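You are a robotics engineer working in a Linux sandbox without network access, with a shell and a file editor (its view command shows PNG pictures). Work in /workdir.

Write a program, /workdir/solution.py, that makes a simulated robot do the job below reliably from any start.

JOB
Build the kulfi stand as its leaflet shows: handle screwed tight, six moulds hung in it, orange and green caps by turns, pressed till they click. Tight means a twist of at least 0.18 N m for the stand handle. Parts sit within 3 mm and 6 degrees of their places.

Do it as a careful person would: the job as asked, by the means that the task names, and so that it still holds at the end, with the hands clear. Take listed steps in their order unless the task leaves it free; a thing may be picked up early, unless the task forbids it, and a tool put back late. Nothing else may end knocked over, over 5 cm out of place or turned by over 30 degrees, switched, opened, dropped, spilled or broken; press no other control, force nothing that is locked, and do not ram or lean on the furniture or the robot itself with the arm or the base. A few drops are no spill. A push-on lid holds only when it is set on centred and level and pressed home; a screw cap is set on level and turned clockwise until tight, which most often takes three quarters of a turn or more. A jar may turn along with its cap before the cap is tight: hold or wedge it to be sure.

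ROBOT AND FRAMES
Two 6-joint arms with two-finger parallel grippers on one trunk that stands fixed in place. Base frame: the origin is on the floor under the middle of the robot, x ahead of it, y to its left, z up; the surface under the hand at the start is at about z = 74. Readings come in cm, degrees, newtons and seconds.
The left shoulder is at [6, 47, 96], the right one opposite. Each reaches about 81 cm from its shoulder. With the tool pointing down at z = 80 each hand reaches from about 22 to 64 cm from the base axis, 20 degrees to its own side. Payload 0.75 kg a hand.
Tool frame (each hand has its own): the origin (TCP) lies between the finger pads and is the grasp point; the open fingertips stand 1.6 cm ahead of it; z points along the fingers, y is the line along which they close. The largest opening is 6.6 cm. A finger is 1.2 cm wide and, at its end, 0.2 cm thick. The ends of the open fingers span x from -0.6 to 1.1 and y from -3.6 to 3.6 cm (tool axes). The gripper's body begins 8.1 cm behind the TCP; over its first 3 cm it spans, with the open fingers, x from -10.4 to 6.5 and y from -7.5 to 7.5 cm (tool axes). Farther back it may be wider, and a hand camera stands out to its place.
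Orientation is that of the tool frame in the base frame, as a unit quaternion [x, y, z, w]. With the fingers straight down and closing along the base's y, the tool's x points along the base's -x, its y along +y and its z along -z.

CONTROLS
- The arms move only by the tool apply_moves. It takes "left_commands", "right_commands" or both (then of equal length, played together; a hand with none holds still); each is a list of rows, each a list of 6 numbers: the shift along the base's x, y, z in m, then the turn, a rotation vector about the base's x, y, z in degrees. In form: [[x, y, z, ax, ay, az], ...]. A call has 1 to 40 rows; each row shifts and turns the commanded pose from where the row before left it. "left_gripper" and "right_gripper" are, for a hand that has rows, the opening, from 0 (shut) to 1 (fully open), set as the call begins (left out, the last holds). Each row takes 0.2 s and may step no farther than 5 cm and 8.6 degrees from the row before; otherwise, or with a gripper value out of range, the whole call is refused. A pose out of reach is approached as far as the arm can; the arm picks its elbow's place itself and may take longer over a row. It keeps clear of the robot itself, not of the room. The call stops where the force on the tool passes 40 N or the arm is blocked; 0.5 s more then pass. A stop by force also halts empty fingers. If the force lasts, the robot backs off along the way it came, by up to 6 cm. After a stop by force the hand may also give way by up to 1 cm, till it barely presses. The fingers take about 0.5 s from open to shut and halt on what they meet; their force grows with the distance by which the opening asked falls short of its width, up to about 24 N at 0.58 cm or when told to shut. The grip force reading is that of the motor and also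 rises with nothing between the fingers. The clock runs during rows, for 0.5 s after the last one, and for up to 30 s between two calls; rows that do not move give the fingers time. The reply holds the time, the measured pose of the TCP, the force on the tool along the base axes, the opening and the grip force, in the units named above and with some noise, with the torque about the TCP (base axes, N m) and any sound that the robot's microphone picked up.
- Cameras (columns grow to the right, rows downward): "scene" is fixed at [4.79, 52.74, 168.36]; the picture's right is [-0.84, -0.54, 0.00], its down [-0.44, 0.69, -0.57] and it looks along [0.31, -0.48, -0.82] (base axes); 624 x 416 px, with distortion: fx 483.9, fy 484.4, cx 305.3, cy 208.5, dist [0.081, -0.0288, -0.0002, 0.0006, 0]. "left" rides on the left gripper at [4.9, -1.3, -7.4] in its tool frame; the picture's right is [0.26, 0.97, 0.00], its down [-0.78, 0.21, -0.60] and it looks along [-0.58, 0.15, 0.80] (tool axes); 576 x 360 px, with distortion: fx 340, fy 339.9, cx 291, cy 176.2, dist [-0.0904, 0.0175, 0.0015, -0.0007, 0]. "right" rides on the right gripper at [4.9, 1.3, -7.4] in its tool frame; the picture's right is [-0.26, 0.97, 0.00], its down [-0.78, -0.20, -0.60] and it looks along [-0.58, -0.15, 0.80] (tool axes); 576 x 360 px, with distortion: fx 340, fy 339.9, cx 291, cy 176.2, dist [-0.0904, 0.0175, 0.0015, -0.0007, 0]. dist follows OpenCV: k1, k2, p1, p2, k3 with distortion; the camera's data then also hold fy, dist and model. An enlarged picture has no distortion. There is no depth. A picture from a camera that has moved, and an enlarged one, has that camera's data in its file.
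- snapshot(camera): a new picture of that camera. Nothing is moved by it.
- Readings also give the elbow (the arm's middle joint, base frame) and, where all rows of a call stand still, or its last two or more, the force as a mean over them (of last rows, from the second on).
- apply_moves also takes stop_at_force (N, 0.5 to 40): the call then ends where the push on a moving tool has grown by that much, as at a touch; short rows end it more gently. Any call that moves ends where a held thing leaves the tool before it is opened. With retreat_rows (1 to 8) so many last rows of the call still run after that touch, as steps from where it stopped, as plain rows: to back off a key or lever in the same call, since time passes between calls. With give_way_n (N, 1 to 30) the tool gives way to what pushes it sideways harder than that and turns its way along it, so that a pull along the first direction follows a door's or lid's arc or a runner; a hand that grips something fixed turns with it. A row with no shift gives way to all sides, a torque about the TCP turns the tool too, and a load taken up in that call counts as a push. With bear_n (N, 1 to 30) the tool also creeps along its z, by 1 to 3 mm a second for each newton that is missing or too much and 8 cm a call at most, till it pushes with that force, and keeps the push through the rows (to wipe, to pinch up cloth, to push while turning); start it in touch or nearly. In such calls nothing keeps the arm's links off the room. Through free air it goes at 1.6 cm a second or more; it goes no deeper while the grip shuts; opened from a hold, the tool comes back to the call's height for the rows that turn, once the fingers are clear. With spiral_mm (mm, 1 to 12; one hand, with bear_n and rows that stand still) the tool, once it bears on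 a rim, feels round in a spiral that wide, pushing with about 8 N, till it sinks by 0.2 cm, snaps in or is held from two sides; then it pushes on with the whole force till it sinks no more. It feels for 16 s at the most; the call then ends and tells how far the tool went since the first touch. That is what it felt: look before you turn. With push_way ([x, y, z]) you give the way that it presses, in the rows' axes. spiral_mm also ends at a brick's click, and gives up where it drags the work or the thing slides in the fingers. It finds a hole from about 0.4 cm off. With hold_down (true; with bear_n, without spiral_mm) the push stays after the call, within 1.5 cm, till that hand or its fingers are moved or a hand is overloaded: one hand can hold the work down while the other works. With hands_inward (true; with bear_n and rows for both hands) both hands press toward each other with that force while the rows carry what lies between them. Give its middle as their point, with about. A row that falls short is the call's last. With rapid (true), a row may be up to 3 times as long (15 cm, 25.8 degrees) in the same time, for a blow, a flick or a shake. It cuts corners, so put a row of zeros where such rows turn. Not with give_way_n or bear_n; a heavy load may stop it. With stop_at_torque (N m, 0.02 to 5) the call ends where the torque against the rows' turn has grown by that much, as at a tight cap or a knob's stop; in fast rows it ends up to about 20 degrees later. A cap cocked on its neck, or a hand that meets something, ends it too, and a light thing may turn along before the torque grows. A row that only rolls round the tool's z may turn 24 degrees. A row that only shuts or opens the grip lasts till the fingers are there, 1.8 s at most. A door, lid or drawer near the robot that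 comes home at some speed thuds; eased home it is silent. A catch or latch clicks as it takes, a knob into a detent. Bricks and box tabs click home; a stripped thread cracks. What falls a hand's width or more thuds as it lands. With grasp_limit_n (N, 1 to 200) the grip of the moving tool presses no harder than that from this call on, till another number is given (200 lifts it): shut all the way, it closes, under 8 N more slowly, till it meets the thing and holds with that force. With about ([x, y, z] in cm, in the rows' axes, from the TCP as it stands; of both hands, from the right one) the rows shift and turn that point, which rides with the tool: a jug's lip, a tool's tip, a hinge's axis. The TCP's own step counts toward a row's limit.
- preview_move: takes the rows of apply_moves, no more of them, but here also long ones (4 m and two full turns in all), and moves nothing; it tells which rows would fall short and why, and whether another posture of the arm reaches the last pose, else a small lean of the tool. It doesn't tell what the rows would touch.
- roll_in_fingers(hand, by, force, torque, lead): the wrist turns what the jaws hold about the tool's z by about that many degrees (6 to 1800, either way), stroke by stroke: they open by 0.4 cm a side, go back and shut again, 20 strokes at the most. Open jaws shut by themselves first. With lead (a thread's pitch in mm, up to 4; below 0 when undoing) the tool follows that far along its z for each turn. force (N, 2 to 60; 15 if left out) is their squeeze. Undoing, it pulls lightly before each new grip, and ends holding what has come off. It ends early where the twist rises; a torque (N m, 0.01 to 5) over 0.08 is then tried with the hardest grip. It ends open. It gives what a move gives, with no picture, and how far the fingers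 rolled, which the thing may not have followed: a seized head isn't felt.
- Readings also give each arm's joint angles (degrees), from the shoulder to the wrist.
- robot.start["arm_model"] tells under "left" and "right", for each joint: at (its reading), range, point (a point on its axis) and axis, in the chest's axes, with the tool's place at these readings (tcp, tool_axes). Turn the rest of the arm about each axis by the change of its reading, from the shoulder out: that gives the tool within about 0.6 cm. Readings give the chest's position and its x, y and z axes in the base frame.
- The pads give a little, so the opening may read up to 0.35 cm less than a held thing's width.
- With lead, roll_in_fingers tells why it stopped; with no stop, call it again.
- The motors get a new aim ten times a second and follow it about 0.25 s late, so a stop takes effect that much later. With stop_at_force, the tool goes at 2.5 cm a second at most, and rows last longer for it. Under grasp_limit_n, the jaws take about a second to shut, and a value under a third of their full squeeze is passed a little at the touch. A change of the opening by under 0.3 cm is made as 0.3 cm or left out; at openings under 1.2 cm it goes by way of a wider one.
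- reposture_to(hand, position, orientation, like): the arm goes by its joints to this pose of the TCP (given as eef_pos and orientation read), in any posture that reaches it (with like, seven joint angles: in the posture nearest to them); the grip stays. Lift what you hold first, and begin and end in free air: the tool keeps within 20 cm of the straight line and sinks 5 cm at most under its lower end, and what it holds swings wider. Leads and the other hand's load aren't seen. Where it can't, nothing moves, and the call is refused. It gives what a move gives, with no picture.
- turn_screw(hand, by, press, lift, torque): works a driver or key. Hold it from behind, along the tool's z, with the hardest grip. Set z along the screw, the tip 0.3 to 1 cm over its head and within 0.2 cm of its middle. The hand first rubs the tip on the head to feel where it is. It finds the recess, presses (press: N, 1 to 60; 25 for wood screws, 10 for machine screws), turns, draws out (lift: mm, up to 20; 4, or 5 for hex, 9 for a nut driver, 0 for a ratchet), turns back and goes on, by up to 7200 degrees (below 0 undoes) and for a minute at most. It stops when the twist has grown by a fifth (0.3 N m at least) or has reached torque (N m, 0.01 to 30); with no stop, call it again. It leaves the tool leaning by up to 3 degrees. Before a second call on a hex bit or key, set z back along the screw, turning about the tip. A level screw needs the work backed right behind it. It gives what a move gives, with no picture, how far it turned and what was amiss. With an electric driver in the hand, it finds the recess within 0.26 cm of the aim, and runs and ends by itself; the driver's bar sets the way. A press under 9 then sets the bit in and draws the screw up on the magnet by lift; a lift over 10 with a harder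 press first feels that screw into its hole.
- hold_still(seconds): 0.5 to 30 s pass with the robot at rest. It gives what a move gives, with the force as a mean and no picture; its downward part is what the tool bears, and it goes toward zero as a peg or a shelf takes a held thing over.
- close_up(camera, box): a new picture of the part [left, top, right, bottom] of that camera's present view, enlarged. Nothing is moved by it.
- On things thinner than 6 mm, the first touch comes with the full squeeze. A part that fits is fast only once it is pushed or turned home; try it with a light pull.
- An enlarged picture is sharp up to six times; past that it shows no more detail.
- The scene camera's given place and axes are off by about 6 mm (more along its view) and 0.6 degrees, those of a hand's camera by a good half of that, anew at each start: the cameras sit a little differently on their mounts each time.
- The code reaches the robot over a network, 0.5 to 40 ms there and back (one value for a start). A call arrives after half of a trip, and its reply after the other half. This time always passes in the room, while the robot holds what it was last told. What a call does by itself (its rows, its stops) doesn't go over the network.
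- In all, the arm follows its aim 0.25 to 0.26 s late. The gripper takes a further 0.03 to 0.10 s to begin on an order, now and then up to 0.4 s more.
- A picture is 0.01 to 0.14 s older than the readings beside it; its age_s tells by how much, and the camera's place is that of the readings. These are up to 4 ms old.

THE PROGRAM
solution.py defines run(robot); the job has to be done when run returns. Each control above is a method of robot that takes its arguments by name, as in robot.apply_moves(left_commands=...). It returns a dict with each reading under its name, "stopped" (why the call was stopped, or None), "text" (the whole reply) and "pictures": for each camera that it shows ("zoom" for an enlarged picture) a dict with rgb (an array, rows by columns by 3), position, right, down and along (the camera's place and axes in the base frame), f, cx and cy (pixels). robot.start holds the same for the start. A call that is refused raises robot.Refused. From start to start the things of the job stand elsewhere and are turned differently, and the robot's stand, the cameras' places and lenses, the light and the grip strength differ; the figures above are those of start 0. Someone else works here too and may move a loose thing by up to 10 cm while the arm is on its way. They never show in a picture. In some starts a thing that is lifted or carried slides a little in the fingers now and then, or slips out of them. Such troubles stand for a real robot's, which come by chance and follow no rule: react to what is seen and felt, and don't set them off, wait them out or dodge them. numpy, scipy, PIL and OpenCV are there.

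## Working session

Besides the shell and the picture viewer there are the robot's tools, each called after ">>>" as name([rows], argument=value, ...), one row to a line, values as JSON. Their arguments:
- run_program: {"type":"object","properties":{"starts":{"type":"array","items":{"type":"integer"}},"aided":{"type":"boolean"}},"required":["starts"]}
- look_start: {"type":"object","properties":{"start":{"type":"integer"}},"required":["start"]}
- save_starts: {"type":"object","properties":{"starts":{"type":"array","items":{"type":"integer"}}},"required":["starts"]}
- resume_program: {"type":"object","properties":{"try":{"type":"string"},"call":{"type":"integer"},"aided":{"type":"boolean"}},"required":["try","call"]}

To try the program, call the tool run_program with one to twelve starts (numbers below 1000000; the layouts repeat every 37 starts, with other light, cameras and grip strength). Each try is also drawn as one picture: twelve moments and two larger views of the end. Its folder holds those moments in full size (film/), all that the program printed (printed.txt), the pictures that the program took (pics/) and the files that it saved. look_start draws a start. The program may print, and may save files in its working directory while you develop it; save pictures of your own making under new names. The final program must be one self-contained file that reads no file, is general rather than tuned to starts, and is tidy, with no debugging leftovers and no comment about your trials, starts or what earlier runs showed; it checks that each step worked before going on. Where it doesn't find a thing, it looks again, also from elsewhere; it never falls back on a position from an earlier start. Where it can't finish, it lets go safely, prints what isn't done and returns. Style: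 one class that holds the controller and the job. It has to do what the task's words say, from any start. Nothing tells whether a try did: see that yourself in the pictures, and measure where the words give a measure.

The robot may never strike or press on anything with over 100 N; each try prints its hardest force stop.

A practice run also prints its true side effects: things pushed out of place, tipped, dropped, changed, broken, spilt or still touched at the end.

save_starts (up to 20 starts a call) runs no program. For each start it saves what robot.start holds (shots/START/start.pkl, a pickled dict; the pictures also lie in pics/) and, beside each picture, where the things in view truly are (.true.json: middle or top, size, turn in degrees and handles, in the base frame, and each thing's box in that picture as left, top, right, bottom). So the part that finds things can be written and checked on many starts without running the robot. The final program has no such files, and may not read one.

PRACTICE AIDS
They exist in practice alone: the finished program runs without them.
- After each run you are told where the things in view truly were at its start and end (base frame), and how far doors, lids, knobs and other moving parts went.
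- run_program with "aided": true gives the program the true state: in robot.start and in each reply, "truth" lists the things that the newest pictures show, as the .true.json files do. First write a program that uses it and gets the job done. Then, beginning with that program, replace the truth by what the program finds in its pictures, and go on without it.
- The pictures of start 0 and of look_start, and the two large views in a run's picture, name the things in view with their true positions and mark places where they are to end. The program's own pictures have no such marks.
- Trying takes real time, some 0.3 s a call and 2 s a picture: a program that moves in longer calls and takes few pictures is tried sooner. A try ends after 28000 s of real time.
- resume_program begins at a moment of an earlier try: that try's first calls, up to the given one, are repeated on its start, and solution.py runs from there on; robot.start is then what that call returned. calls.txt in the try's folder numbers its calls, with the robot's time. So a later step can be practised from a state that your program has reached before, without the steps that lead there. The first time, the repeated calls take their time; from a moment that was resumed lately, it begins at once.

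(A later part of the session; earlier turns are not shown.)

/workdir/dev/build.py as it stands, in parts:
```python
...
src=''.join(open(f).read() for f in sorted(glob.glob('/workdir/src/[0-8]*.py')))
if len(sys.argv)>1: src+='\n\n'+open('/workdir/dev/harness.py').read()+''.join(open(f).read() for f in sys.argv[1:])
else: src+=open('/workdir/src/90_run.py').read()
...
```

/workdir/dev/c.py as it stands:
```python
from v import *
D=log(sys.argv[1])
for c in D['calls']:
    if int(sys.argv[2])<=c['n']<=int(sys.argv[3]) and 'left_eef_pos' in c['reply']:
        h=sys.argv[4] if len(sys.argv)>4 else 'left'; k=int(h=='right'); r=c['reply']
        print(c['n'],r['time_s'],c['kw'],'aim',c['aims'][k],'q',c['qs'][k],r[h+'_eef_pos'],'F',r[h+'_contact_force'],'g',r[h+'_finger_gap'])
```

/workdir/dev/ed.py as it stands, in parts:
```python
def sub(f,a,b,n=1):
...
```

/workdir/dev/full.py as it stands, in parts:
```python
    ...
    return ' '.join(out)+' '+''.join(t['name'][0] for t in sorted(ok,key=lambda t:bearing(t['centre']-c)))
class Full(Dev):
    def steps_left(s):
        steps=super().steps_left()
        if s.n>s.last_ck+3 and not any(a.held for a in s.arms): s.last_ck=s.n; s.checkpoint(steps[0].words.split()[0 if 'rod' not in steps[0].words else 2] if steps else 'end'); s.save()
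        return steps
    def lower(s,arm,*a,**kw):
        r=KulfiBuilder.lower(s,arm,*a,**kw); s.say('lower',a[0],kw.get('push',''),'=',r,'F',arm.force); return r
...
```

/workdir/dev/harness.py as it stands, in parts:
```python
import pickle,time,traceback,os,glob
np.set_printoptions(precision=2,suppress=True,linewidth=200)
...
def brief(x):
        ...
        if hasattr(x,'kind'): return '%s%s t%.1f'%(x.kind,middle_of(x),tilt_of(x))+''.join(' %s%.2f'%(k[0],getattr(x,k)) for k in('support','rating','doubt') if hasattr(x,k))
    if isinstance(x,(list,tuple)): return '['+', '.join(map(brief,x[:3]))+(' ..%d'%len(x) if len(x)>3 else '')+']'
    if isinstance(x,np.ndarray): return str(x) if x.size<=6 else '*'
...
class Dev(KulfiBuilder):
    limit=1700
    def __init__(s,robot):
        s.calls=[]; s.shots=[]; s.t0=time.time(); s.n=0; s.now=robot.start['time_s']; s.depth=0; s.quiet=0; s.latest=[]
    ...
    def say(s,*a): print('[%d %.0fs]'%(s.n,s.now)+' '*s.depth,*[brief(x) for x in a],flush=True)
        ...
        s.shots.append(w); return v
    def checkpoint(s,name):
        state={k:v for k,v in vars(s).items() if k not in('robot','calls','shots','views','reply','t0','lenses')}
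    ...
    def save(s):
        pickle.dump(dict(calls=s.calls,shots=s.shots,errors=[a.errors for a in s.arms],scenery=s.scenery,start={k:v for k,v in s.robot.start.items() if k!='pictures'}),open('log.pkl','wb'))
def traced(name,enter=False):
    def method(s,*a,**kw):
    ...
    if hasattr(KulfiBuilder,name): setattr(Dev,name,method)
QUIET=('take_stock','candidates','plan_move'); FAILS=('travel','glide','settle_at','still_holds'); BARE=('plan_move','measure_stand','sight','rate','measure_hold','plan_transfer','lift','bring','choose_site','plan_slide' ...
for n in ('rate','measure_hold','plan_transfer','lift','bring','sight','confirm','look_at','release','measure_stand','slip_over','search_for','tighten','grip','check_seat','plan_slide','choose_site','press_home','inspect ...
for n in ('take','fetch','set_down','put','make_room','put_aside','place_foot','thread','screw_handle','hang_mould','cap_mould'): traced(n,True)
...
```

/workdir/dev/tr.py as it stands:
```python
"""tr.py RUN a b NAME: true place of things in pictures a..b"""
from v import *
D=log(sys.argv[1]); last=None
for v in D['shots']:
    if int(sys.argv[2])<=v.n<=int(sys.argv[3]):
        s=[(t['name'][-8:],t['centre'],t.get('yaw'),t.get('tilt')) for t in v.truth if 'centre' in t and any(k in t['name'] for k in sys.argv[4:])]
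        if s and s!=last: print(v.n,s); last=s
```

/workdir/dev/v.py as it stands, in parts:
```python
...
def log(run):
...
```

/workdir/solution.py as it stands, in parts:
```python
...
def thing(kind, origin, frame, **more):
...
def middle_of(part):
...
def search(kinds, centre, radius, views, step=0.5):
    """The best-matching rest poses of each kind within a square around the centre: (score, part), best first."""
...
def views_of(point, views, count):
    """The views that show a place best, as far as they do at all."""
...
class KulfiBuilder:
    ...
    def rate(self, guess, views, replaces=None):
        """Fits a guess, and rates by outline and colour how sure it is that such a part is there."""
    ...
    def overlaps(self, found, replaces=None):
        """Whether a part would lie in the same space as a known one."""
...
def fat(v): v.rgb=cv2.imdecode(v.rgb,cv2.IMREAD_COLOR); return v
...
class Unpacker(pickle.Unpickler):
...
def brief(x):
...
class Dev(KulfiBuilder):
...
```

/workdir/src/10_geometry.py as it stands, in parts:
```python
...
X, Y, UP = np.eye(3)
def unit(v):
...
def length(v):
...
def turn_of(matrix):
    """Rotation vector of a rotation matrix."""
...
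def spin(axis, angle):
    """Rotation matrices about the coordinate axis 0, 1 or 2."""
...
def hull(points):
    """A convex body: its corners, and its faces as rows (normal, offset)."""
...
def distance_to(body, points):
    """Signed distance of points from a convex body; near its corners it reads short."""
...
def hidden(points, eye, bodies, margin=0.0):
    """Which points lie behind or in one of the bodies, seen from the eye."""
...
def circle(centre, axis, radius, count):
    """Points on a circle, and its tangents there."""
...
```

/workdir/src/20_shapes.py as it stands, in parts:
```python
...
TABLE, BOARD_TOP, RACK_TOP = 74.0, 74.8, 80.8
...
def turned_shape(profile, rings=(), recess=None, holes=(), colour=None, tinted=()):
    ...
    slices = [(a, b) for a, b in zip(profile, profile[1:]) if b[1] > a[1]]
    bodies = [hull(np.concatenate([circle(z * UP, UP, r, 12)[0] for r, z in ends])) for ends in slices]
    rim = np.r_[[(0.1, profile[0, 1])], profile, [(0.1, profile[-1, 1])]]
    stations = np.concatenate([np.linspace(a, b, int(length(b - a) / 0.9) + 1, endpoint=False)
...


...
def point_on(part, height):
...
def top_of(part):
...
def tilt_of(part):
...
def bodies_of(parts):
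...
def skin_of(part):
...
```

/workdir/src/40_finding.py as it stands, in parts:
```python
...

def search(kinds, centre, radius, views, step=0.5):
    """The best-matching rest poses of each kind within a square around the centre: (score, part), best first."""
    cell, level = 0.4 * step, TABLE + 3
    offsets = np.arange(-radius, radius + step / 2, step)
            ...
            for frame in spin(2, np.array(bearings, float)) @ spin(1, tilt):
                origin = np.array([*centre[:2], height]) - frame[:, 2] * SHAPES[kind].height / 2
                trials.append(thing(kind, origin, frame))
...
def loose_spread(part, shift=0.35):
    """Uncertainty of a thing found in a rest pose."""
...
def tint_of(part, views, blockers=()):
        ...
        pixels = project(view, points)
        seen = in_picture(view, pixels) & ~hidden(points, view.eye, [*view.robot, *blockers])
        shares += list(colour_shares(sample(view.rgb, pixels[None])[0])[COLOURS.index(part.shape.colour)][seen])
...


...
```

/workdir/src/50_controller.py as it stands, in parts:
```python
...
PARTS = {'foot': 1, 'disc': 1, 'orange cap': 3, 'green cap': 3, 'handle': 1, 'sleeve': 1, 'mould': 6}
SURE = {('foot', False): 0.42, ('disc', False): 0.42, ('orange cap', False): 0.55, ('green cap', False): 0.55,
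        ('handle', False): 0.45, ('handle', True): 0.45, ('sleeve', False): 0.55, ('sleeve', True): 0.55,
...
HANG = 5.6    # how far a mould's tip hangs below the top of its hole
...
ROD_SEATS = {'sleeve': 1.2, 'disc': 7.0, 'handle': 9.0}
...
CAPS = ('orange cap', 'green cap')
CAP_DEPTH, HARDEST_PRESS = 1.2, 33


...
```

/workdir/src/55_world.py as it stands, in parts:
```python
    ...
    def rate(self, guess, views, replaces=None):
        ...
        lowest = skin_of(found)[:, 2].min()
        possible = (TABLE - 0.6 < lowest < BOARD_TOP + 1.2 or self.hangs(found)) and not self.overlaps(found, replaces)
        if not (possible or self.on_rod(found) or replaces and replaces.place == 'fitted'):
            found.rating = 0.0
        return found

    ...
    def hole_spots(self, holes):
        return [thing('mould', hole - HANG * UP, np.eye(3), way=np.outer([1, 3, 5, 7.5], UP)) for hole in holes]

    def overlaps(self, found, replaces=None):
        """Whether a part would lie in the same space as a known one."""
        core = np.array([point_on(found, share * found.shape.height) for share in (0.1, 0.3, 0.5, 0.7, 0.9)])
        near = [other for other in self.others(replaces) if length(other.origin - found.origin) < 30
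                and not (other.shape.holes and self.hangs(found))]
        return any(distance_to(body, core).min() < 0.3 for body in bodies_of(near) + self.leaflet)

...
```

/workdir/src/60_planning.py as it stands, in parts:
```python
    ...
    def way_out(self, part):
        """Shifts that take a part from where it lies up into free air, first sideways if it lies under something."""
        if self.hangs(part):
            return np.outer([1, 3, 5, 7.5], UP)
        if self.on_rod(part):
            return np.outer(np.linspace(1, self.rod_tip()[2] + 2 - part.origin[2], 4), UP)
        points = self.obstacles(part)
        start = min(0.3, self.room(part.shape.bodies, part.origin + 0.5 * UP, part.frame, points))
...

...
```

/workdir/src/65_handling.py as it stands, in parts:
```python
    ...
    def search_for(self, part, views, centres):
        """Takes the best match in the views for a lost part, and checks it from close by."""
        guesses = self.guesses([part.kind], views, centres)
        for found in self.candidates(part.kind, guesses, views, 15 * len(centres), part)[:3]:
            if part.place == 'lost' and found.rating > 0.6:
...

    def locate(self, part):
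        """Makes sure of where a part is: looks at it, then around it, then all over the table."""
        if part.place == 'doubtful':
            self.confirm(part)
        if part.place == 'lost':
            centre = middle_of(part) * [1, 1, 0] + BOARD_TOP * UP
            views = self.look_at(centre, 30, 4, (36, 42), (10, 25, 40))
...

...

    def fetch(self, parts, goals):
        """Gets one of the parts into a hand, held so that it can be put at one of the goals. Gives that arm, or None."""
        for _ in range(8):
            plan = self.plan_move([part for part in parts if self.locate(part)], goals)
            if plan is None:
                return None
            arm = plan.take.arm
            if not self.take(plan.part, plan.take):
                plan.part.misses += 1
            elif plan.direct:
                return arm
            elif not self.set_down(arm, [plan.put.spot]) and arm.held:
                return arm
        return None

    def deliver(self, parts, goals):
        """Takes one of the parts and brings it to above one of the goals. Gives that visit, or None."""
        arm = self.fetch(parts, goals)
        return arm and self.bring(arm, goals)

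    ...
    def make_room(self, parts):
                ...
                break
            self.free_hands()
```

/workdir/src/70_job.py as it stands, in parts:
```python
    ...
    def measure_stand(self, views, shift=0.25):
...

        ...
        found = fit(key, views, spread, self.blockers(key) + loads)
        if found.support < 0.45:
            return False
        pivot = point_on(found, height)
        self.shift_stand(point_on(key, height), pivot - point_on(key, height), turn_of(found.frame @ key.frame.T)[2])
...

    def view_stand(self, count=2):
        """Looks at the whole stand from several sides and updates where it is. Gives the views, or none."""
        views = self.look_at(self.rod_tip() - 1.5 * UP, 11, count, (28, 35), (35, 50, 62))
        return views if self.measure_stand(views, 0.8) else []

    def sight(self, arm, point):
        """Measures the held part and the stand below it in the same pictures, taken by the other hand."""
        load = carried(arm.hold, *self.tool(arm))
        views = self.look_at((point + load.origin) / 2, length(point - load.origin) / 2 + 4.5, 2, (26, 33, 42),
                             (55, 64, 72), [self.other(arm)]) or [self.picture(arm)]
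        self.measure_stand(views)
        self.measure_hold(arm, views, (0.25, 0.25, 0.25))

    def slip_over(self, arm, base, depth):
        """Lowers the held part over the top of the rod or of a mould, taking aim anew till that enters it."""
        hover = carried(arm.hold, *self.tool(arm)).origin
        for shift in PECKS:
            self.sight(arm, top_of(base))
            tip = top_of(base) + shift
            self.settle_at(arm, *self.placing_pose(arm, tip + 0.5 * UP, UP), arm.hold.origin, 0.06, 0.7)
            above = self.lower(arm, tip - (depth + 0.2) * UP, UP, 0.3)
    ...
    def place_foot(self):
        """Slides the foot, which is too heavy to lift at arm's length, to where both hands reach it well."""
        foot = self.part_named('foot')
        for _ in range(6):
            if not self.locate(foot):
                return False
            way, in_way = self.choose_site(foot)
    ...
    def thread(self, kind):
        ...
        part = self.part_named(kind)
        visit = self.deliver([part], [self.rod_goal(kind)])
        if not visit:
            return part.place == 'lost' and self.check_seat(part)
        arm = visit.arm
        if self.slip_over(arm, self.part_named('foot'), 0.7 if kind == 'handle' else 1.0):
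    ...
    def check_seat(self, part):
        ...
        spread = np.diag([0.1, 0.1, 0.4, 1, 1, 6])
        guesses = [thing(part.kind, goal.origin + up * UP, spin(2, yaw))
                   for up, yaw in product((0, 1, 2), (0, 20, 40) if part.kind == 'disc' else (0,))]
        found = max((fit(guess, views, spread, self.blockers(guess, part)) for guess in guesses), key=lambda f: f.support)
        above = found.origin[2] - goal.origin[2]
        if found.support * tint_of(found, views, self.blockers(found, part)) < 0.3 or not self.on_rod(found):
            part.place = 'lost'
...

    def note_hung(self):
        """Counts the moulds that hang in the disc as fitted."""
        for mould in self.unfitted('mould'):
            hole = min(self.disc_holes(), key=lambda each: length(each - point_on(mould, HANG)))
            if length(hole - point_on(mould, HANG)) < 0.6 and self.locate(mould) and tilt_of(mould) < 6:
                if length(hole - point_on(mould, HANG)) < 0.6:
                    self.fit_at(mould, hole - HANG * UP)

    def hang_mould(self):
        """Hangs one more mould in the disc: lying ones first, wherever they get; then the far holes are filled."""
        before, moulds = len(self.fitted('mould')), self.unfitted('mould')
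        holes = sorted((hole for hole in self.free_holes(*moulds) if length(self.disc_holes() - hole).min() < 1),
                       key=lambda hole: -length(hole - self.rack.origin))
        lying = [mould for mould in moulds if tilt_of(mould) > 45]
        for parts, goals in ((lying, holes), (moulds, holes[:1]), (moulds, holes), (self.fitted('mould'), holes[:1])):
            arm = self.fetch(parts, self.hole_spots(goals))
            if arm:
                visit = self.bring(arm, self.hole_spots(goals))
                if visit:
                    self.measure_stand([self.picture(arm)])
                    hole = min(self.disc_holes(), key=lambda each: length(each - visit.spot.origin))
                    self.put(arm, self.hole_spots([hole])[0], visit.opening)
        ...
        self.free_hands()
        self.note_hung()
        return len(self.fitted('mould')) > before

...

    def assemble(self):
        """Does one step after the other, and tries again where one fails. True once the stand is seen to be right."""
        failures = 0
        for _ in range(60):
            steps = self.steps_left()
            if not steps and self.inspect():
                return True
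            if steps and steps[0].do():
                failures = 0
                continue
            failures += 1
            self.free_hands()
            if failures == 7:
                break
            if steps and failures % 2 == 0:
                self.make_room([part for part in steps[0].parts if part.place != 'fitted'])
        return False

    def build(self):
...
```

```bash
cd /workdir && W=150 ./p 6 024 | grep -v 'look_at\|CHECKP' | sed -n '12,50p'; W=150 ./p 1 024 | grep -v 'look_at\|CHECKP' | sed -n '2,40p'
```

```text
[127 160s]  rate = foot[44.78 -3.83 79.36] t0.0 s0.78 r1.83 d0.02 off[-0.32  0.57  0.26] tilt0
[127 160s]  confirm = None
[127 160s]  search_for = True
[127 160s]  choose_site = [*, []]
[127 160s]  plan_slide = visit(right lean-10 tilt10 az180 c0.39 o2.4)
[131 164s]  rate = foot[44.78 -3.81 79.35] t0.1 s0.78 r1.78 d0.04 off[-0.32  0.59  0.25] tilt0
[134 165s]  rate = foot[44.78 -3.82 79.36] t0.1 s0.78 r1.81 d0.02 off[-0.32  0.58  0.26] tilt0
[141 170s]  grip foot[44.78 -3.82 79.36] t0.1 visit(right lean-10 tilt10 az180 c0.39 o2.4) = True
[149 181s]  release right 2.40 = pic149
[156 189s]  rate = foot[33.48 -1.02 79.28] t0.1 s0.82 r1.91 d0.02 off[-0.42  0.48  0.18] tilt0
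[156 189s]  confirm = None
[156 189s]  choose_site = [*, []]
[156 189s] place_foot = True
[156 189s] > thread sleeve
[156 189s]  > fetch [sleeve[45.4  38.89 77.49] t1.5] [sleeve[33.49 -1.02 78.28] t0.0]
[156 189s]   plan_move = plan(0.20 visit(left lean-0 tilt2 az169 c0.09 o3.6) -> visit(left lean-0 tilt0 az120 c0.11 o3.6))
[156 189s]   > take sleeve[45.4  38.89 77.49] t1.5 visit(left lean-0 tilt2 az169 c0.09 o3.6)
[160 193s]    rate = sleeve[45.53 38.91 77.33] t2.2 s0.65 r1.07 d0.11 off[-0.57  0.61 -0.37] tilt0
[163 195s]    rate = sleeve[45.54 38.92 77.43] t2.7 s0.65 r1.13 d0.05 off[-0.56  0.62 -0.27] tilt0
[168 199s]    grip sleeve[45.54 38.92 77.43] t2.7 visit(left lean-0 tilt2 az169 c0.09 o3.6) = True
[170 201s]    lift = True
[170 201s]   take = True
[170 201s]  fetch = left
[171 201s]  measure_hold = sleeve[45.54 38.96 81.93] t1.1 s0.85 d0.06 off[-0.66  0.56 -0.17] tilt1
[176 211s]  measure_hold = sleeve[33.48 -1.1  90.17] t0.6 s0.67 d0.07 off[-0.32  0.4  -0.23] tilt1
[176 211s]  bring = visit(left lean-2 tilt2 az120 c0.13 o3.6)
[184 226s]  measure_stand = True
[184 226s]  measure_hold = sleeve[33.44 -0.92 90.6 ] t0.5 s0.92 d0.03 off[-0.36  0.58  0.2 ] tilt1
[184 226s]  sight = None
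[188 229s]  lower [33.54 -0.95 83.22]  = -0.15 F [ 1.7 -2.7  2. ]
[188 229s]  slip_over left foot[33.54 -0.95 79.32] t0.0 1.00 = True
[190 231s]  lower [33.54 -0.96 81.98]  = 0.07 F [ 1.1 -1.1  2.9]
[192 232s]  lower [33.54 -0.96 80.89]  = 0.08 F [ 1.5 -2.3  1.2]
[194 233s]  lower [33.54 -0.96 79.79]  = 0.19 F [ 1.3 -2.3  2.2]
[196 235s]  lower [33.54 -0.96 78.7 ]  = 0.17 F [ 0.7 -2.5  1.3]
[198 236s]  lower [33.54 -0.96 77.61]  = 0.14 F [ 1.4 -1.9  1.4]
[200 238s]  lower [33.54 -0.96 76.52]  = 0.08 F [ 1.7 -0.7  4.2]
[202 239s]  lower [33.54 -0.96 75.42]  = 0.23 F [0.7 0.4 3.1]
[208 243s]  release left 3.60 = pic208
[98 91s] take_stock = None
[98 91s] stock green cap:lost handle:doubtful
[110 137s] candidates = [green cap[ 51.16 -49.48  75.31] t2.8 s0.46 r0.22 d0.38, green cap[ 52.87 -49.41  75.5 ] t3.7 s0.39 r0.20 d0.38, green cap[ 39
[110 137s] search_for = False
[119 151s] candidates = [green cap[ 58.17 -44.07  75.13] t5.5 s0.24 r0.16 d0.07, green cap[ 36.18 -51.94  74.81] t7.8 s0.20 r0.13 d0.13, green cap[ 58
[119 151s] search_for = False
[128 165s] candidates = [green cap[ 17.76 -27.76  75.68] t6.0 s0.28 r0.18 d0.16, green cap[ 41.96 -36.59  75.93] t5.8 s0.24 r0.15 d0.10, green cap[ 42
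[128 165s] search_for = False
[137 182s] candidates = [green cap[ 41.05 -60.77  75.64] t2.4 s0.23 r0.14 d0.18, green cap[ 43.33 -68.48  75.32] t0.2 s0.34 r0.14 d0.37, green cap[ 42
[137 182s] search_for = False
[146 196s] candidates = [green cap[ 74.31 -33.58  75.48] t10.1 s0.27 r0.14 d0.37, green cap[ 62.62 -32.01  75.38] t6.4 s0.19 r0.12 d0.11, green cap[ 6
[146 196s] search_for = False
[155 207s] candidates = [green cap[ 74.7  -65.45  76.13] t2.8 s0.25 r0.15 d0.36, green cap[ 54.85 -66.92  75.61] t7.6 s0.23 r0.15 d0.14, green cap[ 43
[155 207s] search_for = False
[164 221s] candidates = [green cap[34.13 11.28 74.69] t6.6 s0.25 r0.16 d0.15, green cap[48.54  5.5  76.26] t30.1 s0.23 r0.16 d0.19, green cap[31.8  11
[164 221s] search_for = False
[170 231s] resync left
[176 242s] candidates = [green cap[17.32 22.8  74.98] t6.4 s0.31 r0.20 d0.13, green cap[17.37 11.7  74.94] t2.2 s0.25 r0.16 d0.12, green cap[17.24 19.
[176 242s] search_for = False
[179 246s] resync left
[186 255s] candidates = [green cap[52.3  15.67 75.7 ] t1.3 s0.60 r0.19 d0.38, green cap[55.57 27.27 75.46] t1.0 s0.30 r0.17 d0.39, green cap[55.59 23.
[186 255s] search_for = False
[195 269s] candidates = [green cap[48.9  43.45 75.58] t4.2 s0.41 r0.26 d0.11, green cap[35.75 27.52 75.9 ] t4.6 s0.40 r0.25 d0.17, green cap[44.87 42.
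[195 269s] search_for = False
[204 281s] candidates = [green cap[36.27 27.13 75.4 ] t0.0 s1.00 r0.28 d0.40, green cap[40.09 27.42 75.28] t2.1 s0.55 r0.27 d0.21, green cap[26.87 50.
[204 281s] search_for = False
[213 295s] candidates = [green cap[56.87 58.04 74.43] t3.6 s0.32 r0.21 d0.09, green cap[45.4  45.7  75.81] t16.9 s0.29 r0.20 d0.07, green cap[45.39 47
[213 295s] search_for = False
[219 304s] rate = handle[24.06 17.79 75.77] t93.0 s0.65 r1.43 d0.02 off[0.06 0.19 0.07] tilt94
[219 304s] confirm = None
[219 304s] > place_foot
[219 304s]  choose_site = [*, []]
[219 304s]  plan_slide = visit(right lean-0 tilt0 az-120 c0.10 o2.4)
[223 309s]  rate = foot[34.47 -8.2  79.46] t0.6 s0.81 r1.84 d0.04 off[0.27 0.4  0.36] tilt0
[226 311s]  rate = foot[34.46 -8.17 79.46] t0.6 s0.77 r1.80 d0.02 off[0.26 0.43 0.36] tilt0
[231 315s]  grip foot[34.46 -8.17 79.46] t0.6 visit(right lean-0 tilt0 az-120 c0.10 o2.4) = True
[239 326s]  release right 2.40 = pic239
[248 339s]  rate = foot[28.81 -0.71 79.47] t0.5 s0.44 r1.04 d0.03 off[0.31 6.19 0.37] tilt0
[248 339s]  confirm = None
```

```bash
cd /workdir && cat > q <<'E'
#!/bin/bash
# q RUN START a b [grep -v pattern]: printed lines between two calls
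grep -v '^$' /workdir/runs/$1_start$2/printed.txt | awk -F'[][ ]' -v a=$3 -v b=$4 '$1!="" || ($2>=a && $2<=b)' | grep -v "${5:-look_at\|CHECKP\| confirm\| sight\|lift = True\|take = True\| fetch = [lr]\|release\|search_for}" | sed 's/  */ /g; s/\[ /[/g; s/ \]/]/g' | cut -c1-${W:-150}
E
chmod +x q; ./q 024 6 208 250 | head -14; ./q 024 27 190 260 | head -12;  python3 dev/tr.py 024_start1 220 250 foot; python3 dev/c.py 024_start1 231 239 right | sed 's/{.*} aim.*\] q /q /' | cut -c1-150
```

```text
[216 254s] measure_stand = True
[216 254s] check_seat sleeve[33.67 -1.03 78.55] t0.4 = False
[216 254s] thread = False
[216 254s] > thread sleeve
[216 254s] > fetch [sleeve[33.67 -1.03 78.55] t0.4] [sleeve[33.47 -0.96 78.31] t0.0]
[228 269s] candidates = [sleeve[23.36 14.07 74.86] t91.3 s0.33 r0.53 d0.25, sleeve[22.75 1.85 75.06] t92.7 s0.31 r0.52 d0.09, sleeve[23.39 11.5 74.87]
[240 291s] candidates = [sleeve[30.83 14.63 75.3] t88.0 s0.56 r0.36 d0.08, sleeve[31.67 -5.39 75.26] t94.8 s0.20 r0.30 d0.36, sleeve[39.56 15.6 76.88]
[249 306s] resync right
[250 306s] candidates = [sleeve[21.34 -0.83 75.28] t93.2 s0.44 r0.69 d0.19, sleeve[23.31 -17.61 74.58] t90.5 s0.37 r0.63 d0.07, sleeve[21.45 -15.85 75
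Not done: put the sleeve on the rod, put the disc on the rod, put the handle on the rod, screw the handle tight, hang the moulds, press the caps on
[193 225s] measure_stand = True
[193 225s] check_seat sleeve[38.76 7.71 78.06] t0.1 = False
[193 225s] thread = False
[193 225s] > thread sleeve
[193 225s] > fetch [sleeve[38.76 7.71 78.06] t0.1] [sleeve[38.8 7.6 78.41] t0.0]
[205 241s] candidates = [sleeve[29.13 18.73 75.34] t90.6 s0.30 r0.49 d0.05, sleeve[25.71 -2.38 75.54] t89.0 s0.31 r0.49 d0.26, sleeve[24.55 22.6 75.91
[214 253s] candidates = [sleeve[45.9 25.91 75.56] t86.4 s0.45 r0.61 d0.10, sleeve[54.01 24.03 75.19] t91.2 s0.29 r0.35 d0.10, sleeve[52.28 24.67 75.1]
[220 262s] rate = sleeve[45.79 25.97 75.43] t90.2 s0.35 r0.42 d0.08 off[6.99 18.07 -2.67] tilt0
[229 275s] candidates = [sleeve[26.72 -21.33 74.88] t95.6 s0.39 r0.65 d0.14, sleeve[26.72 -18.84 74.98] t95.6 s0.35 r0.58 d0.15, sleeve[21.61 -11.25 7
[235 283s] rate = sleeve[26.74 -21.39 74.86] t91.6 s0.16 r0.26 d0.07 off[-12.06 -29.29 -3.24] tilt0
[244 294s] candidates = [sleeve[23.73 16.12 75.12] t89.2 s0.42 r0.65 d0.15, sleeve[26.97 32.19 76.73] t93.1 s0.38 r0.64 d0.11, sleeve[28.35 20. 74.43]
[250 302s] rate = sleeve[24.01 15.97 75.28] t96.2 s0.06 r0.10 d0.05 off[-14.79 8.07 -2.82] tilt0
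223 [('and foot', [34.2, -8.6, 79.1], 2.0, 0)]
239 [('and foot', [28.6, -1.1, 79.1], 12.0, 0)]
248 [('and foot', [28.5, -6.9, 79.1], 12.0, 0)]
231 314.9 q [54.37 36.71 84.33 -2.34 60.06 -3.01] [34.58, -8.34, 81.01] F [-0.2, -0.8, 8.7] g 0.76
233 321.6 q [64.47 43.13 72.03 -2.49 66.18 -3.31] [28.95, -0.8, 81.06] F [-2.4, -7.9, -4.5] g 0.76
234 323.4 q [64.48 43.13 72.05 -2.49 66.16 -3.3 ] [28.94, -0.8, 81.05] F [-0.1, -0.9, 0.5] g 2.37
236 324.7 q [64.6  42.1  69.92 -2.31 69.52 -3.37] [28.92, -0.49, 83.01] F [-0.4, 0.8, -2.1] g 2.37
238 326.2 q [64.65 37.32 66.25 -2.61 76.87 -3.3 ] [29.05, -0.41, 89.2] F [-0.4, -0.7, -2.7] g 2.37
```

```bash
cd /workdir && cat > dev/ck.py <<'E'
import sys,glob,pickle,time,os; sys.path.insert(0,'/workdir')
import solution as S; from solution import *
def load(f,views=True):
    d=Dev.__new__(Dev); vars(d).update(Unpacker(open(f,'rb')).load()); d.quiet=1; d.calls=[]; d.shots=[]
    if views: d.views=[fat(v) for v in pickle.load(open(os.path.dirname(f)+'/views.pkl','rb'))]
    return d
def first(run): return min(glob.glob('/workdir/runs/%s/ck_*.pkl'%run),key=lambda f:int(f.split('ck_')[1].split('_')[0]))
E
cat > dev/t20.py <<'E'
from ck import *
d=load(first('024_start1'))
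for p in d.parts: print(brief(p),p.place)
g=thing('green cap',[31.5,-21.3,74.8],np.eye(3)); print(d.overlaps(g)); vs=views_of(middle_of(g),d.views,8); print(brief(d.rate(g,vs)))
print([(round(float(s),2),brief(p)) for s,p in search(['green cap','orange cap'],(31,-21),4,vs[:6])[:4]])
E
python3 dev/t20.py 2>&1 | tail -22
```

```text
foot[34.51 -8.2  79.47] t0.5 loose
disc[ 50.86 -34.63  75.96] t0.9 loose
orange cap[ 37.32 -35.05  75.91] t0.5 loose
orange cap[ 24.79 -25.31  75.7 ] t10.1 loose
orange cap[ 25.55 -35.24  75.74] t12.0 loose
green cap[ 37.56 -42.85  75.9 ] t0.5 loose
green cap[ 26.93 -45.91  75.82] t10.6 loose
green cap[ 40.28 -34.85  75.6 ] t0.0 lost
handle[24.06 17.79 75.77] t93.0 confirmed
sleeve[55.71  7.79 77.  ] t0.7 loose
mould[41.41 33.08 79.23] t0.4 loose
mould[45.09 25.27 79.6 ] t1.3 loose
mould[45.13 17.31 79.62] t0.4 loose
mould[53.04 25.37 79.76] t0.4 loose
mould[53.12 17.35 79.73] t0.3 loose
mould[28.38 22.81 79.31] t0.8 loose
False
green cap[ 31.42 -21.28  75.63] t11.3 s0.92 r1.60 d0.05
[(0.5, 'green cap[ 31.5 -21.   75.4] t0.0'), (0.24, 'orange cap[ 31.5 -21.   75.4] t0.0'), (0.05, 'orange cap[ 27.  -25.   75.4] t0.0'), (-0.04, 'orange cap[ 29.  -17.   75.4] t0.0')]
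```

```bash
cd /workdir && cat > dev/t20.py <<'E'
from ck import *
d=load(first('024_start1'))
T=d.table_tiles(); c=T[np.argmin(length(T[:,:2]-[31.4,-21.3]))]; print(c)
best=views_of(np.array([*c[:2],76]),d.views,6)
print([(round(float(s),2),brief(p)) for s,p in search(['green cap'],c,8,best)[:4]])
print([(round(float(s),2),brief(p)) for s,p in search(list(PARTS),c,8,best) if p.kind=='green cap'][:4])
G=d.guesses(list(PARTS),d.views,T); print([(i,brief(g)) for i,g in enumerate([g for g in G if g.kind=='green cap'][:14])])
d.parts=[p for p in d.parts if p.kind in('foot','disc','orange cap')]
print([brief(x) for x in d.candidates('green cap',G,d.views,12)][:5])
E
python3 dev/t20.py 2>&1 | tail -22
```

```text
[ 26.76 -20.73   0.  ]
[(0.49, 'green cap[ 31.26 -21.23  75.4 ] t0.0'), (0.25, 'green cap[ 24.76 -25.23  75.4 ] t0.0'), (0.04, 'green cap[ 28.76 -22.23  75.4 ] t0.0'), (0.0, 'green cap[ 32.76 -13.73  75.4 ] t0.0')]
[(0.49, 'green cap[ 31.26 -21.23  75.4 ] t0.0'), (0.25, 'green cap[ 24.76 -25.23  75.4 ] t0.0'), (0.04, 'green cap[ 28.76 -22.23  75.4 ] t0.0'), (0.0, 'green cap[ 32.76 -13.73  75.4 ] t0.0')]
[(0, 'green cap[ 37.76 -42.73  75.4 ] t0.0'), (1, 'green cap[ 31.26 -21.23  75.4 ] t0.0'), (2, 'green cap[ 26.76 -45.73  75.4 ] t0.0'), (3, 'green cap[ 25.76 -35.23  75.4 ] t0.0'), (4, 'green cap[ 24.76 -25.23  75.4 ] t0.0'), (5, 'green cap[ 37.26 -34.73  75.4 ] t0.0'), (6, 'green cap[ 26.76 -44.73  75.4 ] t0.0'), (7, 'green cap[ 37.26 -44.73  75.4 ] t0.0'), (8, 'green cap[ 66.76 -28.73  75.4 ] t0.0'), (9, 'green cap[48.76 23.77 75.4 ] t0.0'), (10, 'green cap[ 24.26 -41.73  75.4 ] t0.0'), (11, 'green cap[ 66.76 -28.73  75.4 ] t0.0'), (12, 'green cap[26.76 50.27 75.4 ] t0.0'), (13, 'green cap[ 23.76 -51.73  75.4 ] t0.0')]
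['green cap[ 37.56 -42.85  75.9 ] t0.5 s0.92 r1.61 d0.04', 'green cap[ 26.93 -45.91  75.82] t10.6 s0.82 r1.40 d0.07', 'green cap[ 26.91 -45.9   75.8 ] t7.6 s0.77 r1.31 d0.08', 'green cap[ 37.68 -43.33  75.5 ] t1.5 s0.50 r0.88 d0.07', 'green cap[26.82 50.16 76.56] t8.6 s0.40 r0.28 d0.08']
```

```bash
cd /workdir && cat > dev/t20.py <<'E'
from ck import *
d=load(first('024_start1'))
g=thing('green cap',[31.26,-21.23,74.6],np.eye(3)); vs=views_of(middle_of(g),d.views,8); f=d.rate(g,vs); print(brief(f),skin_of(f)[:,2].min(),d.overlaps(g),d.overlaps(f))
for p in d.others(): 
    if any(distance_to(b,np.array([point_on(g,.8)])).min()<.3 for b in bodies_of([p])): print('in',brief(p))
print(d.leaflet[0].corners)
E
python3 dev/t20.py 2>&1 | tail -22
```

```text
green cap[ 31.42 -21.28  75.63] t11.4 s0.91 r1.58 d0.05 74.36913701276231 True False
[[ 76.63 -34.76  97.49]
 [ 83.46 -35.66  93.43]
 [ 82.04   6.07  97.49]
 [ 88.87   5.17  93.43]
 [ 62.89 -32.93  74.  ]
 [ 69.72 -33.84  69.93]
 [ 68.3    7.89  74.  ]
 [ 75.13   6.99  69.93]]
```

```bash
cd /workdir && python3 dev/c.py 024_start1 238 248 right | sed 's/{.*} aim.*\] q /q /' | cut -c1-130;  python3 dev/tr.py 024_start6 90 120 foot; ./q 024 6 98 120 | head; for s in 0 27; do python3 dev/tr.py 024_start$s 0 190 foot; done
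```

```text
238 326.2 q [64.65 37.32 66.25 -2.61 76.87 -3.3 ] [29.05, -0.41, 89.2] F [-0.4, -0.7, -2.7] g 2.37
241 330.2 q [64.66 37.34 66.22 -2.61 76.88 -3.3 ] [29.05, -0.4, 89.2] F [0.0, 1.1, -3.0] g 2.37
243 331.6 q [ 62.16  39.14  57.53   1.51  94.56 -11.45] [28.65, -2.99, 92.39] F [-2.8, -6.2, -1.1] g 2.37
244 332.7 q [ 62.16  39.31  57.28   1.5   94.88 -11.44] [28.64, -3.01, 92.37] F [-3.4, -6.6, -0.7] g 6.6
247 338.6 q [ 80.84  56.11  34.28 -28.39  98.07 156.64] [24.1, 6.12, 90.14] F [0.4, 3.3, 1.7] g 6.6
90 [('and foot', [53.9, -7.5, 79.1], -174.0, 0)]
102 [('and foot', [45.1, -4.4, 79.1], -175.0, 0)]
[98 90s] take_stock = None
[98 90s] stock 
[98 90s] > place_foot
[98 90s] choose_site = [*, []]
[98 90s] plan_slide = visit(right lean-20 tilt20 az-135 c0.51 o2.4)
[102 126s] rate = foot[53.64 -6.84 79.27] t0.0 s0.00 r0.00 d0.38 off[8.54 -2.44 0.17] tilt0
[102 126s] grip foot[53.65 -6.83 79.28] t0.0 visit(right lean-20 tilt20 az-135 c0.51 o2.4) = False
[109 136s] rate = foot[52.5 -6.07 79.67] t0.3 s0.05 r0.11 d0.10 off[7.4 -1.67 0.57] tilt0
Not done: put the sleeve on the rod, put the disc on the rod, put the handle on the rod, screw the handle tight, hang the moulds, press the caps on
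7 [('and foot', [49.8, -4.5, 79.1], -173.0, 0)]
142 [('and foot', [33.5, -2.1, 79.1], 170.0, 0)]
7 [('and foot', [58.2, 9.8, 79.1], 35.0, 0)]
118 [('and foot', [38.8, 7.8, 79.1], 64.0, 0)]
```

```bash
cd /workdir
python3 - <<'E'
import sys; sys.path.insert(0,'/workdir/dev')
from ed import *
C='src/50_controller.py'; W='src/55_world.py'; P='src/60_planning.py'; H='src/65_handling.py'; J='src/70_job.py'
sub('src/20_shapes.py',"""    bodies = [hull(np.concatenate([circle(z * UP, UP, r, 12)[0] for r, z in ends])) for ends in slices]
""","""    bodies = [hull(np.concatenate([circle((z + lip) * UP, UP, r, 12)[0] for r, z in ends for lip in (-0.005, 0.005)]))
              for ends in slices]
""")
sub('src/40_finding.py',"""~hidden(points, view.eye, [*view.robot, *blockers])""","""~hidden(points + unit(view.eye - points), view.eye, [*view.robot, *blockers])""")
sub(C,"SURE = {('foot', False): 0.42,","SURE = {('foot', False): 0.62,")
sub(C,"CAP_DEPTH, HARDEST_PRESS = 1.2, 33","CAP_DEPTH, HARDEST_PRESS = 1.2, 33\nLIFTS = {'mould': 7.5, 'sleeve': 11, 'disc': 5.5}    # what takes a part out of its hole or off the rod")
method(W,'hangs','''    def nests(self, kind):
        """The origins at which a kind of part may stand in a hole, on the rod or on a mould."""
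        if kind == 'mould':
            return list(self.holes() - HANG * UP)
        if kind in CAPS:
            return [top_of(mould) - CAP_DEPTH * UP for mould in self.fitted('mould')]
        return [point_on(foot, ROD_SEATS[kind] + up) for foot in self.fitted('foot') for up in (0, 1, 2) if kind != 'foot']
''')
method(W,'on_rod','''    def nested(self, part):
        return tilt_of(part) < 20 and any(length(nest + part.shape.height / 2 * UP - middle_of(part)) < 1.2
                                          for nest in self.nests(part.kind))
''')
sub(W,"""        possible = (TABLE - 0.6 < lowest < BOARD_TOP + 1.2 or self.hangs(found)) and not self.overlaps(found, replaces)
        if not (possible or self.on_rod(found) or replaces and replaces.place == 'fitted'):
""","""        if self.overlaps(found, replaces) or not (TABLE - 0.6 < lowest < BOARD_TOP + 1.2 or self.nested(found)):
""")
sub(W,"""                and not (other.shape.holes and self.hangs(found))]""","""                and (other.kind == found.kind or not self.nested(found))]""")
sub(W,"""        core = np.array([point_on""","""        core = np.array([point_on""")
sub(W,"""        near = [other for other in self.others(replaces) if length(other.origin - found.origin) < 30
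                and (other.kind == found.kind or not self.nested(found))]""","""        nested = self.nested(found)
        near = [other for other in self.others(replaces) if length(other.origin - found.origin) < 30
                and (other.kind[-3:] == found.kind[-3:] or not nested)]""")
sub(W,"other.kind[-3:] == found.kind[-3:]","other.shape.height == found.shape.height")
sub(P,"""        if self.hangs(part):
            return np.outer([1, 3, 5, 7.5], UP)
        if self.on_rod(part):
            return np.outer(np.linspace(1, self.rod_tip()[2] + 2 - part.origin[2], 4), UP)
""","""        if self.nested(part):
            return np.outer(np.linspace(1, LIFTS.get(part.kind, 4), 4), UP)
""")
sub(W,"way=np.outer([1, 3, 5, 7.5], UP)","way=np.outer([1, 3, 5, LIFTS['mould']], UP)")
sub(H,"""        guesses = self.guesses([part.kind], views, centres)
""","""        guesses = [thing(part.kind, nest, np.eye(3)) for nest in self.nests(part.kind)]
        guesses += self.guesses([part.kind], views, centres)
""")
sub(H,"15 * len(centres), part)","20 * len(centres), part)")
method(H,'fetch','''    def fetch(self, parts, goals):
        """Gets one of the parts into a hand, held so that it can be put at one of the goals. Gives that arm, or None."""
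        for _ in range(8):
            for arm in self.arms:
                if (any(arm.held is part for part in parts)
                        and self.best_visit(self.visits(arm, arm.hold, goals), self.obstacles())):
                    return arm
            self.free_hands()
            plan = self.plan_move([part for part in parts if self.locate(part)], goals)
            if plan is None:
                return None
            if not self.take(plan.part, plan.take):
                plan.part.misses += 1
            elif plan.direct:
                return plan.take.arm
            else:
                self.set_down(plan.take.arm, [plan.put.spot])
        return None
''')
method(J,'view_stand','''    def view_stand(self, count=2):
        """Looks at the whole stand from several sides, and around it if it has been moved. Gives the views, or none."""
        for distances in ((28, 35), (36, 42), (28, 35)):
            views = self.look_at(self.rod_tip() - 1.5 * UP, 11, count, distances, (35, 50, 62))
            if self.measure_stand(views, 0.8):
                return views
            self.search_stand()
        return []

    def search_stand(self):
        """Finds the stand anew near where it was."""
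        key = self.fitted('foot', 'disc')[-1]
        views = self.look_at(key.origin, 30, 4, (36, 42), (10, 25, 40))
        level = key.origin[2] - (BOARD_TOP if key.kind == 'disc' else TABLE)
        guesses = [guess for _, guess in search([key.kind], key.origin, 12, views, rise=level)[:6]] if views else []
        found = max((fit(guess, views, loose_spread(guess)) for guess in guesses), key=lambda f: f.support, default=None)
        if found and found.support > 0.35:
            angle = (turn_of(found.frame @ key.frame.T)[2] + 30) % 60 - 30
            self.shift_stand(key.origin, (found.origin - key.origin) * [1, 1, 0], angle * (len(self.fitted('mould')) < 3))
''')
sub('src/40_finding.py',"def search(kinds, centre, radius, views, step=0.5):","def search(kinds, centre, radius, views, step=0.5, rise=0.0):")
sub('src/40_finding.py',"cell, level = 0.4 * step, TABLE + 3","cell, level = 0.4 * step, TABLE + 3 + rise")
sub('src/40_finding.py',"np.array([*centre[:2], height]) - frame","np.array([*centre[:2], height + rise]) - frame")
sub(J,"        if found.support < 0.45:\n            return False\n        pivot","        if found.support < 0.5 or found.evidence < 40:\n            return False\n        pivot")
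sub(J,"""        self.measure_stand(views)
        self.measure_hold(arm, views, (0.25, 0.25, 0.25))
""","""        self.measure_hold(arm, views, (0.25, 0.25, 0.25))
        return self.measure_stand(views)
""")
sub(J,"taken by the other hand.\"\"\"","taken by the other hand.\n\n        False if the stand doesn't show where it is thought to be.\n        \"\"\"")
sub(J,"""            self.sight(arm, top_of(base))
            tip""","""            if not self.sight(arm, top_of(base)):
                break
            tip""")
sub(J,"""        visit = self.deliver([part], [self.rod_goal(kind)])
        if not visit:
            return part.place == 'lost' and self.check_seat(part)
""","""        if part.place != 'hand' and self.locate(part) and self.nested(part) and self.check_seat(part):
            return True
        visit = self.deliver([part], [self.rod_goal(kind)])
        if not visit:
            return False
""")
sub(J,"or not self.on_rod(found):","or not self.nested(found):")
sub(J,"""        guesses = [thing(part.kind, goal.origin + up * UP, spin(2, yaw))
                   for up, yaw in product((0, 1, 2), (0, 20, 40) if part.kind == 'disc' else (0,))]""","""        guesses = [thing(part.kind, nest, spin(2, yaw))
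                   for nest, yaw in product(self.nests(part.kind), (0, 20, 40) if part.kind == 'disc' else (0,))]""")
method(J,'note_hung','''    def note_hung(self):
        """Counts the moulds that are seen to hang in the disc as fitted."""
        for mould, hole in product(self.unfitted('mould'), self.disc_holes()):
            if mould.place == 'doubtful' and length(hole - point_on(mould, HANG)) < 2:
                self.confirm(mould)
            if mould.place in ('loose', 'confirmed') and length(hole - point_on(mould, HANG)) < 0.6 and tilt_of(mould) < 6:
                self.fit_at(mould, hole - HANG * UP)
''')
sub(J,"""                if visit:
                    self.measure_stand([self.picture(arm)])
                    hole""","""                if visit and (self.measure_stand([self.picture(arm)])
                              or self.sight(arm, point_on(visit.spot, HANG))):
                    hole""")
sub(J,"""        self.free_hands()
        self.note_hung()
""","""        self.note_hung()
""")
sub(J,"""        for parts, goals in ((lying, holes), (moulds, holes[:1]), (moulds, holes), (self.fitted('mould'), holes[:1])):
            arm = self.fetch(parts, self.hole_spots(goals))
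""","""        for parts, goals in ((lying, holes), (moulds, holes[:1]), (moulds, holes), (self.fitted('mould'), holes[:1])):
            arm = parts and self.fetch(parts, self.hole_spots(goals))
""")
sub(J,"lying = [mould for mould in moulds if tilt_of(mould) > 45]","lying = [mould for mould in moulds if tilt_of(mould) > 45 or mould.place == 'hand']")
sub(J,"self.free_holes(*moulds)","self.free_holes()")
sub(J,"""        before, moulds = len(self.fitted('mould')), self.unfitted('mould')
""","""        before = len(self.fitted('mould'))
        self.note_hung()
        moulds = self.unfitted('mould')
""")
method(J,'assemble','''    def assemble(self):
        """Does one step after the other, and tries again where one fails. True once the stand is seen to be right."""
        failures = 0
        for _ in range(60):
            steps = self.steps_left()
            if not steps and self.inspect():
                return True
            failures = 0 if steps and steps[0].do() else failures + 1
            if failures == 8:
                break
            if failures and self.fitted('foot'):
                self.view_stand()
            if steps and failures in (2, 4, 6):
                self.free_hands()
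                self.make_room([part for part in steps[0].parts if part.place != 'fitted'])
        self.free_hands()
        return False
''')
sub(H,"""        if part.place == 'doubtful':
            self.confirm(part)
        if part.place == 'lost':
""","""        if part.place == 'doubtful':
            self.confirm(part)
        if part.place == 'lost':
""")
sub(J,"""        foot = self.part_named('foot')
        for _ in range(6):
""","""        foot = self.part_named('foot')
        for _ in range(6):
            self.free_hands()
""")
D='dev/harness.py'
sub(D,"    def checkpoint(s,name):","""    def rate(s,guess,views,replaces=None):
        f=KulfiBuilder.rate(s,guess,views,replaces); T=[t for v in views for t in getattr(v,'truth',[]) if 'centre' in t and f.kind in t['name']]
        e=min([middle_of(f)-t['centre'] for t in T],key=length,default=np.full(3,99.))
        if f.rating>.3: s.rates.append((s.n,f.kind,tilt_of(f),f.support,f.rating,f.evidence,len(views),sys._getframe(1).f_code.co_name,e,f.supports,f.doubt))
        if not s.quiet: s.say('rate',f,'n%d'%f.evidence,e)
        return f
    def checkpoint(s,name):""")
sub(D,"import pickle,time,traceback,os,glob","import pickle,time,traceback,os,glob,sys")
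sub(D,"    limit=1700\n","    limit=1800; rates=[]\n")
sub(D,"dict(calls=s.calls,","dict(rates=s.rates,calls=s.calls,")
sub(D,"for n in ('rate','measure_hold'","for n in ('search_stand','measure_hold'")
sub(D,"'candidates','search_for','look_at','confirm')","'candidates','search_for','look_at','confirm','slip_over','check_seat','grip','press_home')")
sub(D,"return '['+', '.join(map(brief,x[:3]))+(' ..%d'%len(x) if len(x)>3 else '')+']'","return '['+', '.join(map(brief,x[:2]))+(' ..%d'%len(x) if len(x)>2 else '')+']'")
sub('dev/full.py',"class Full(Dev):\n","""class Full(Dev):
    def locate(s,p):
        ok=super().locate(p); s.lost=getattr(s,'lost',0)+(not ok)
        if s.lost>1: raise RuntimeError('lost for good: '+p.kind)
        return ok
""")
E
cat >> dev/harness.py <<'E'
_fit=fit
def fit(*a,**kw):
    f=_fit(*a,**kw)
    if sys._getframe(1).f_code.co_name=='measure_stand' and f.kind!='mould': print('      stand fit s%.2f n%d views%d'%(f.support,f.evidence,len(a[1])))
    return f
E
sed -i 's/\$1!="" || (\$2>=a \&\& \$2<=b)/{if($1=="")n=$2} (n>=a \&\& n<=b)/' q
python3 dev/build.py && python3 dev/lint.py && python3 dev/build.py dev/full.py
```

```text
undefined set()
undefined self set()
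unused {'__init__', 'FINGERTIP'}
long [693, 997, 1108, 1128, 1220, 1288, 1598, 1690, 1789, 1792, 1902, 1964, 1999] lines 2071
```

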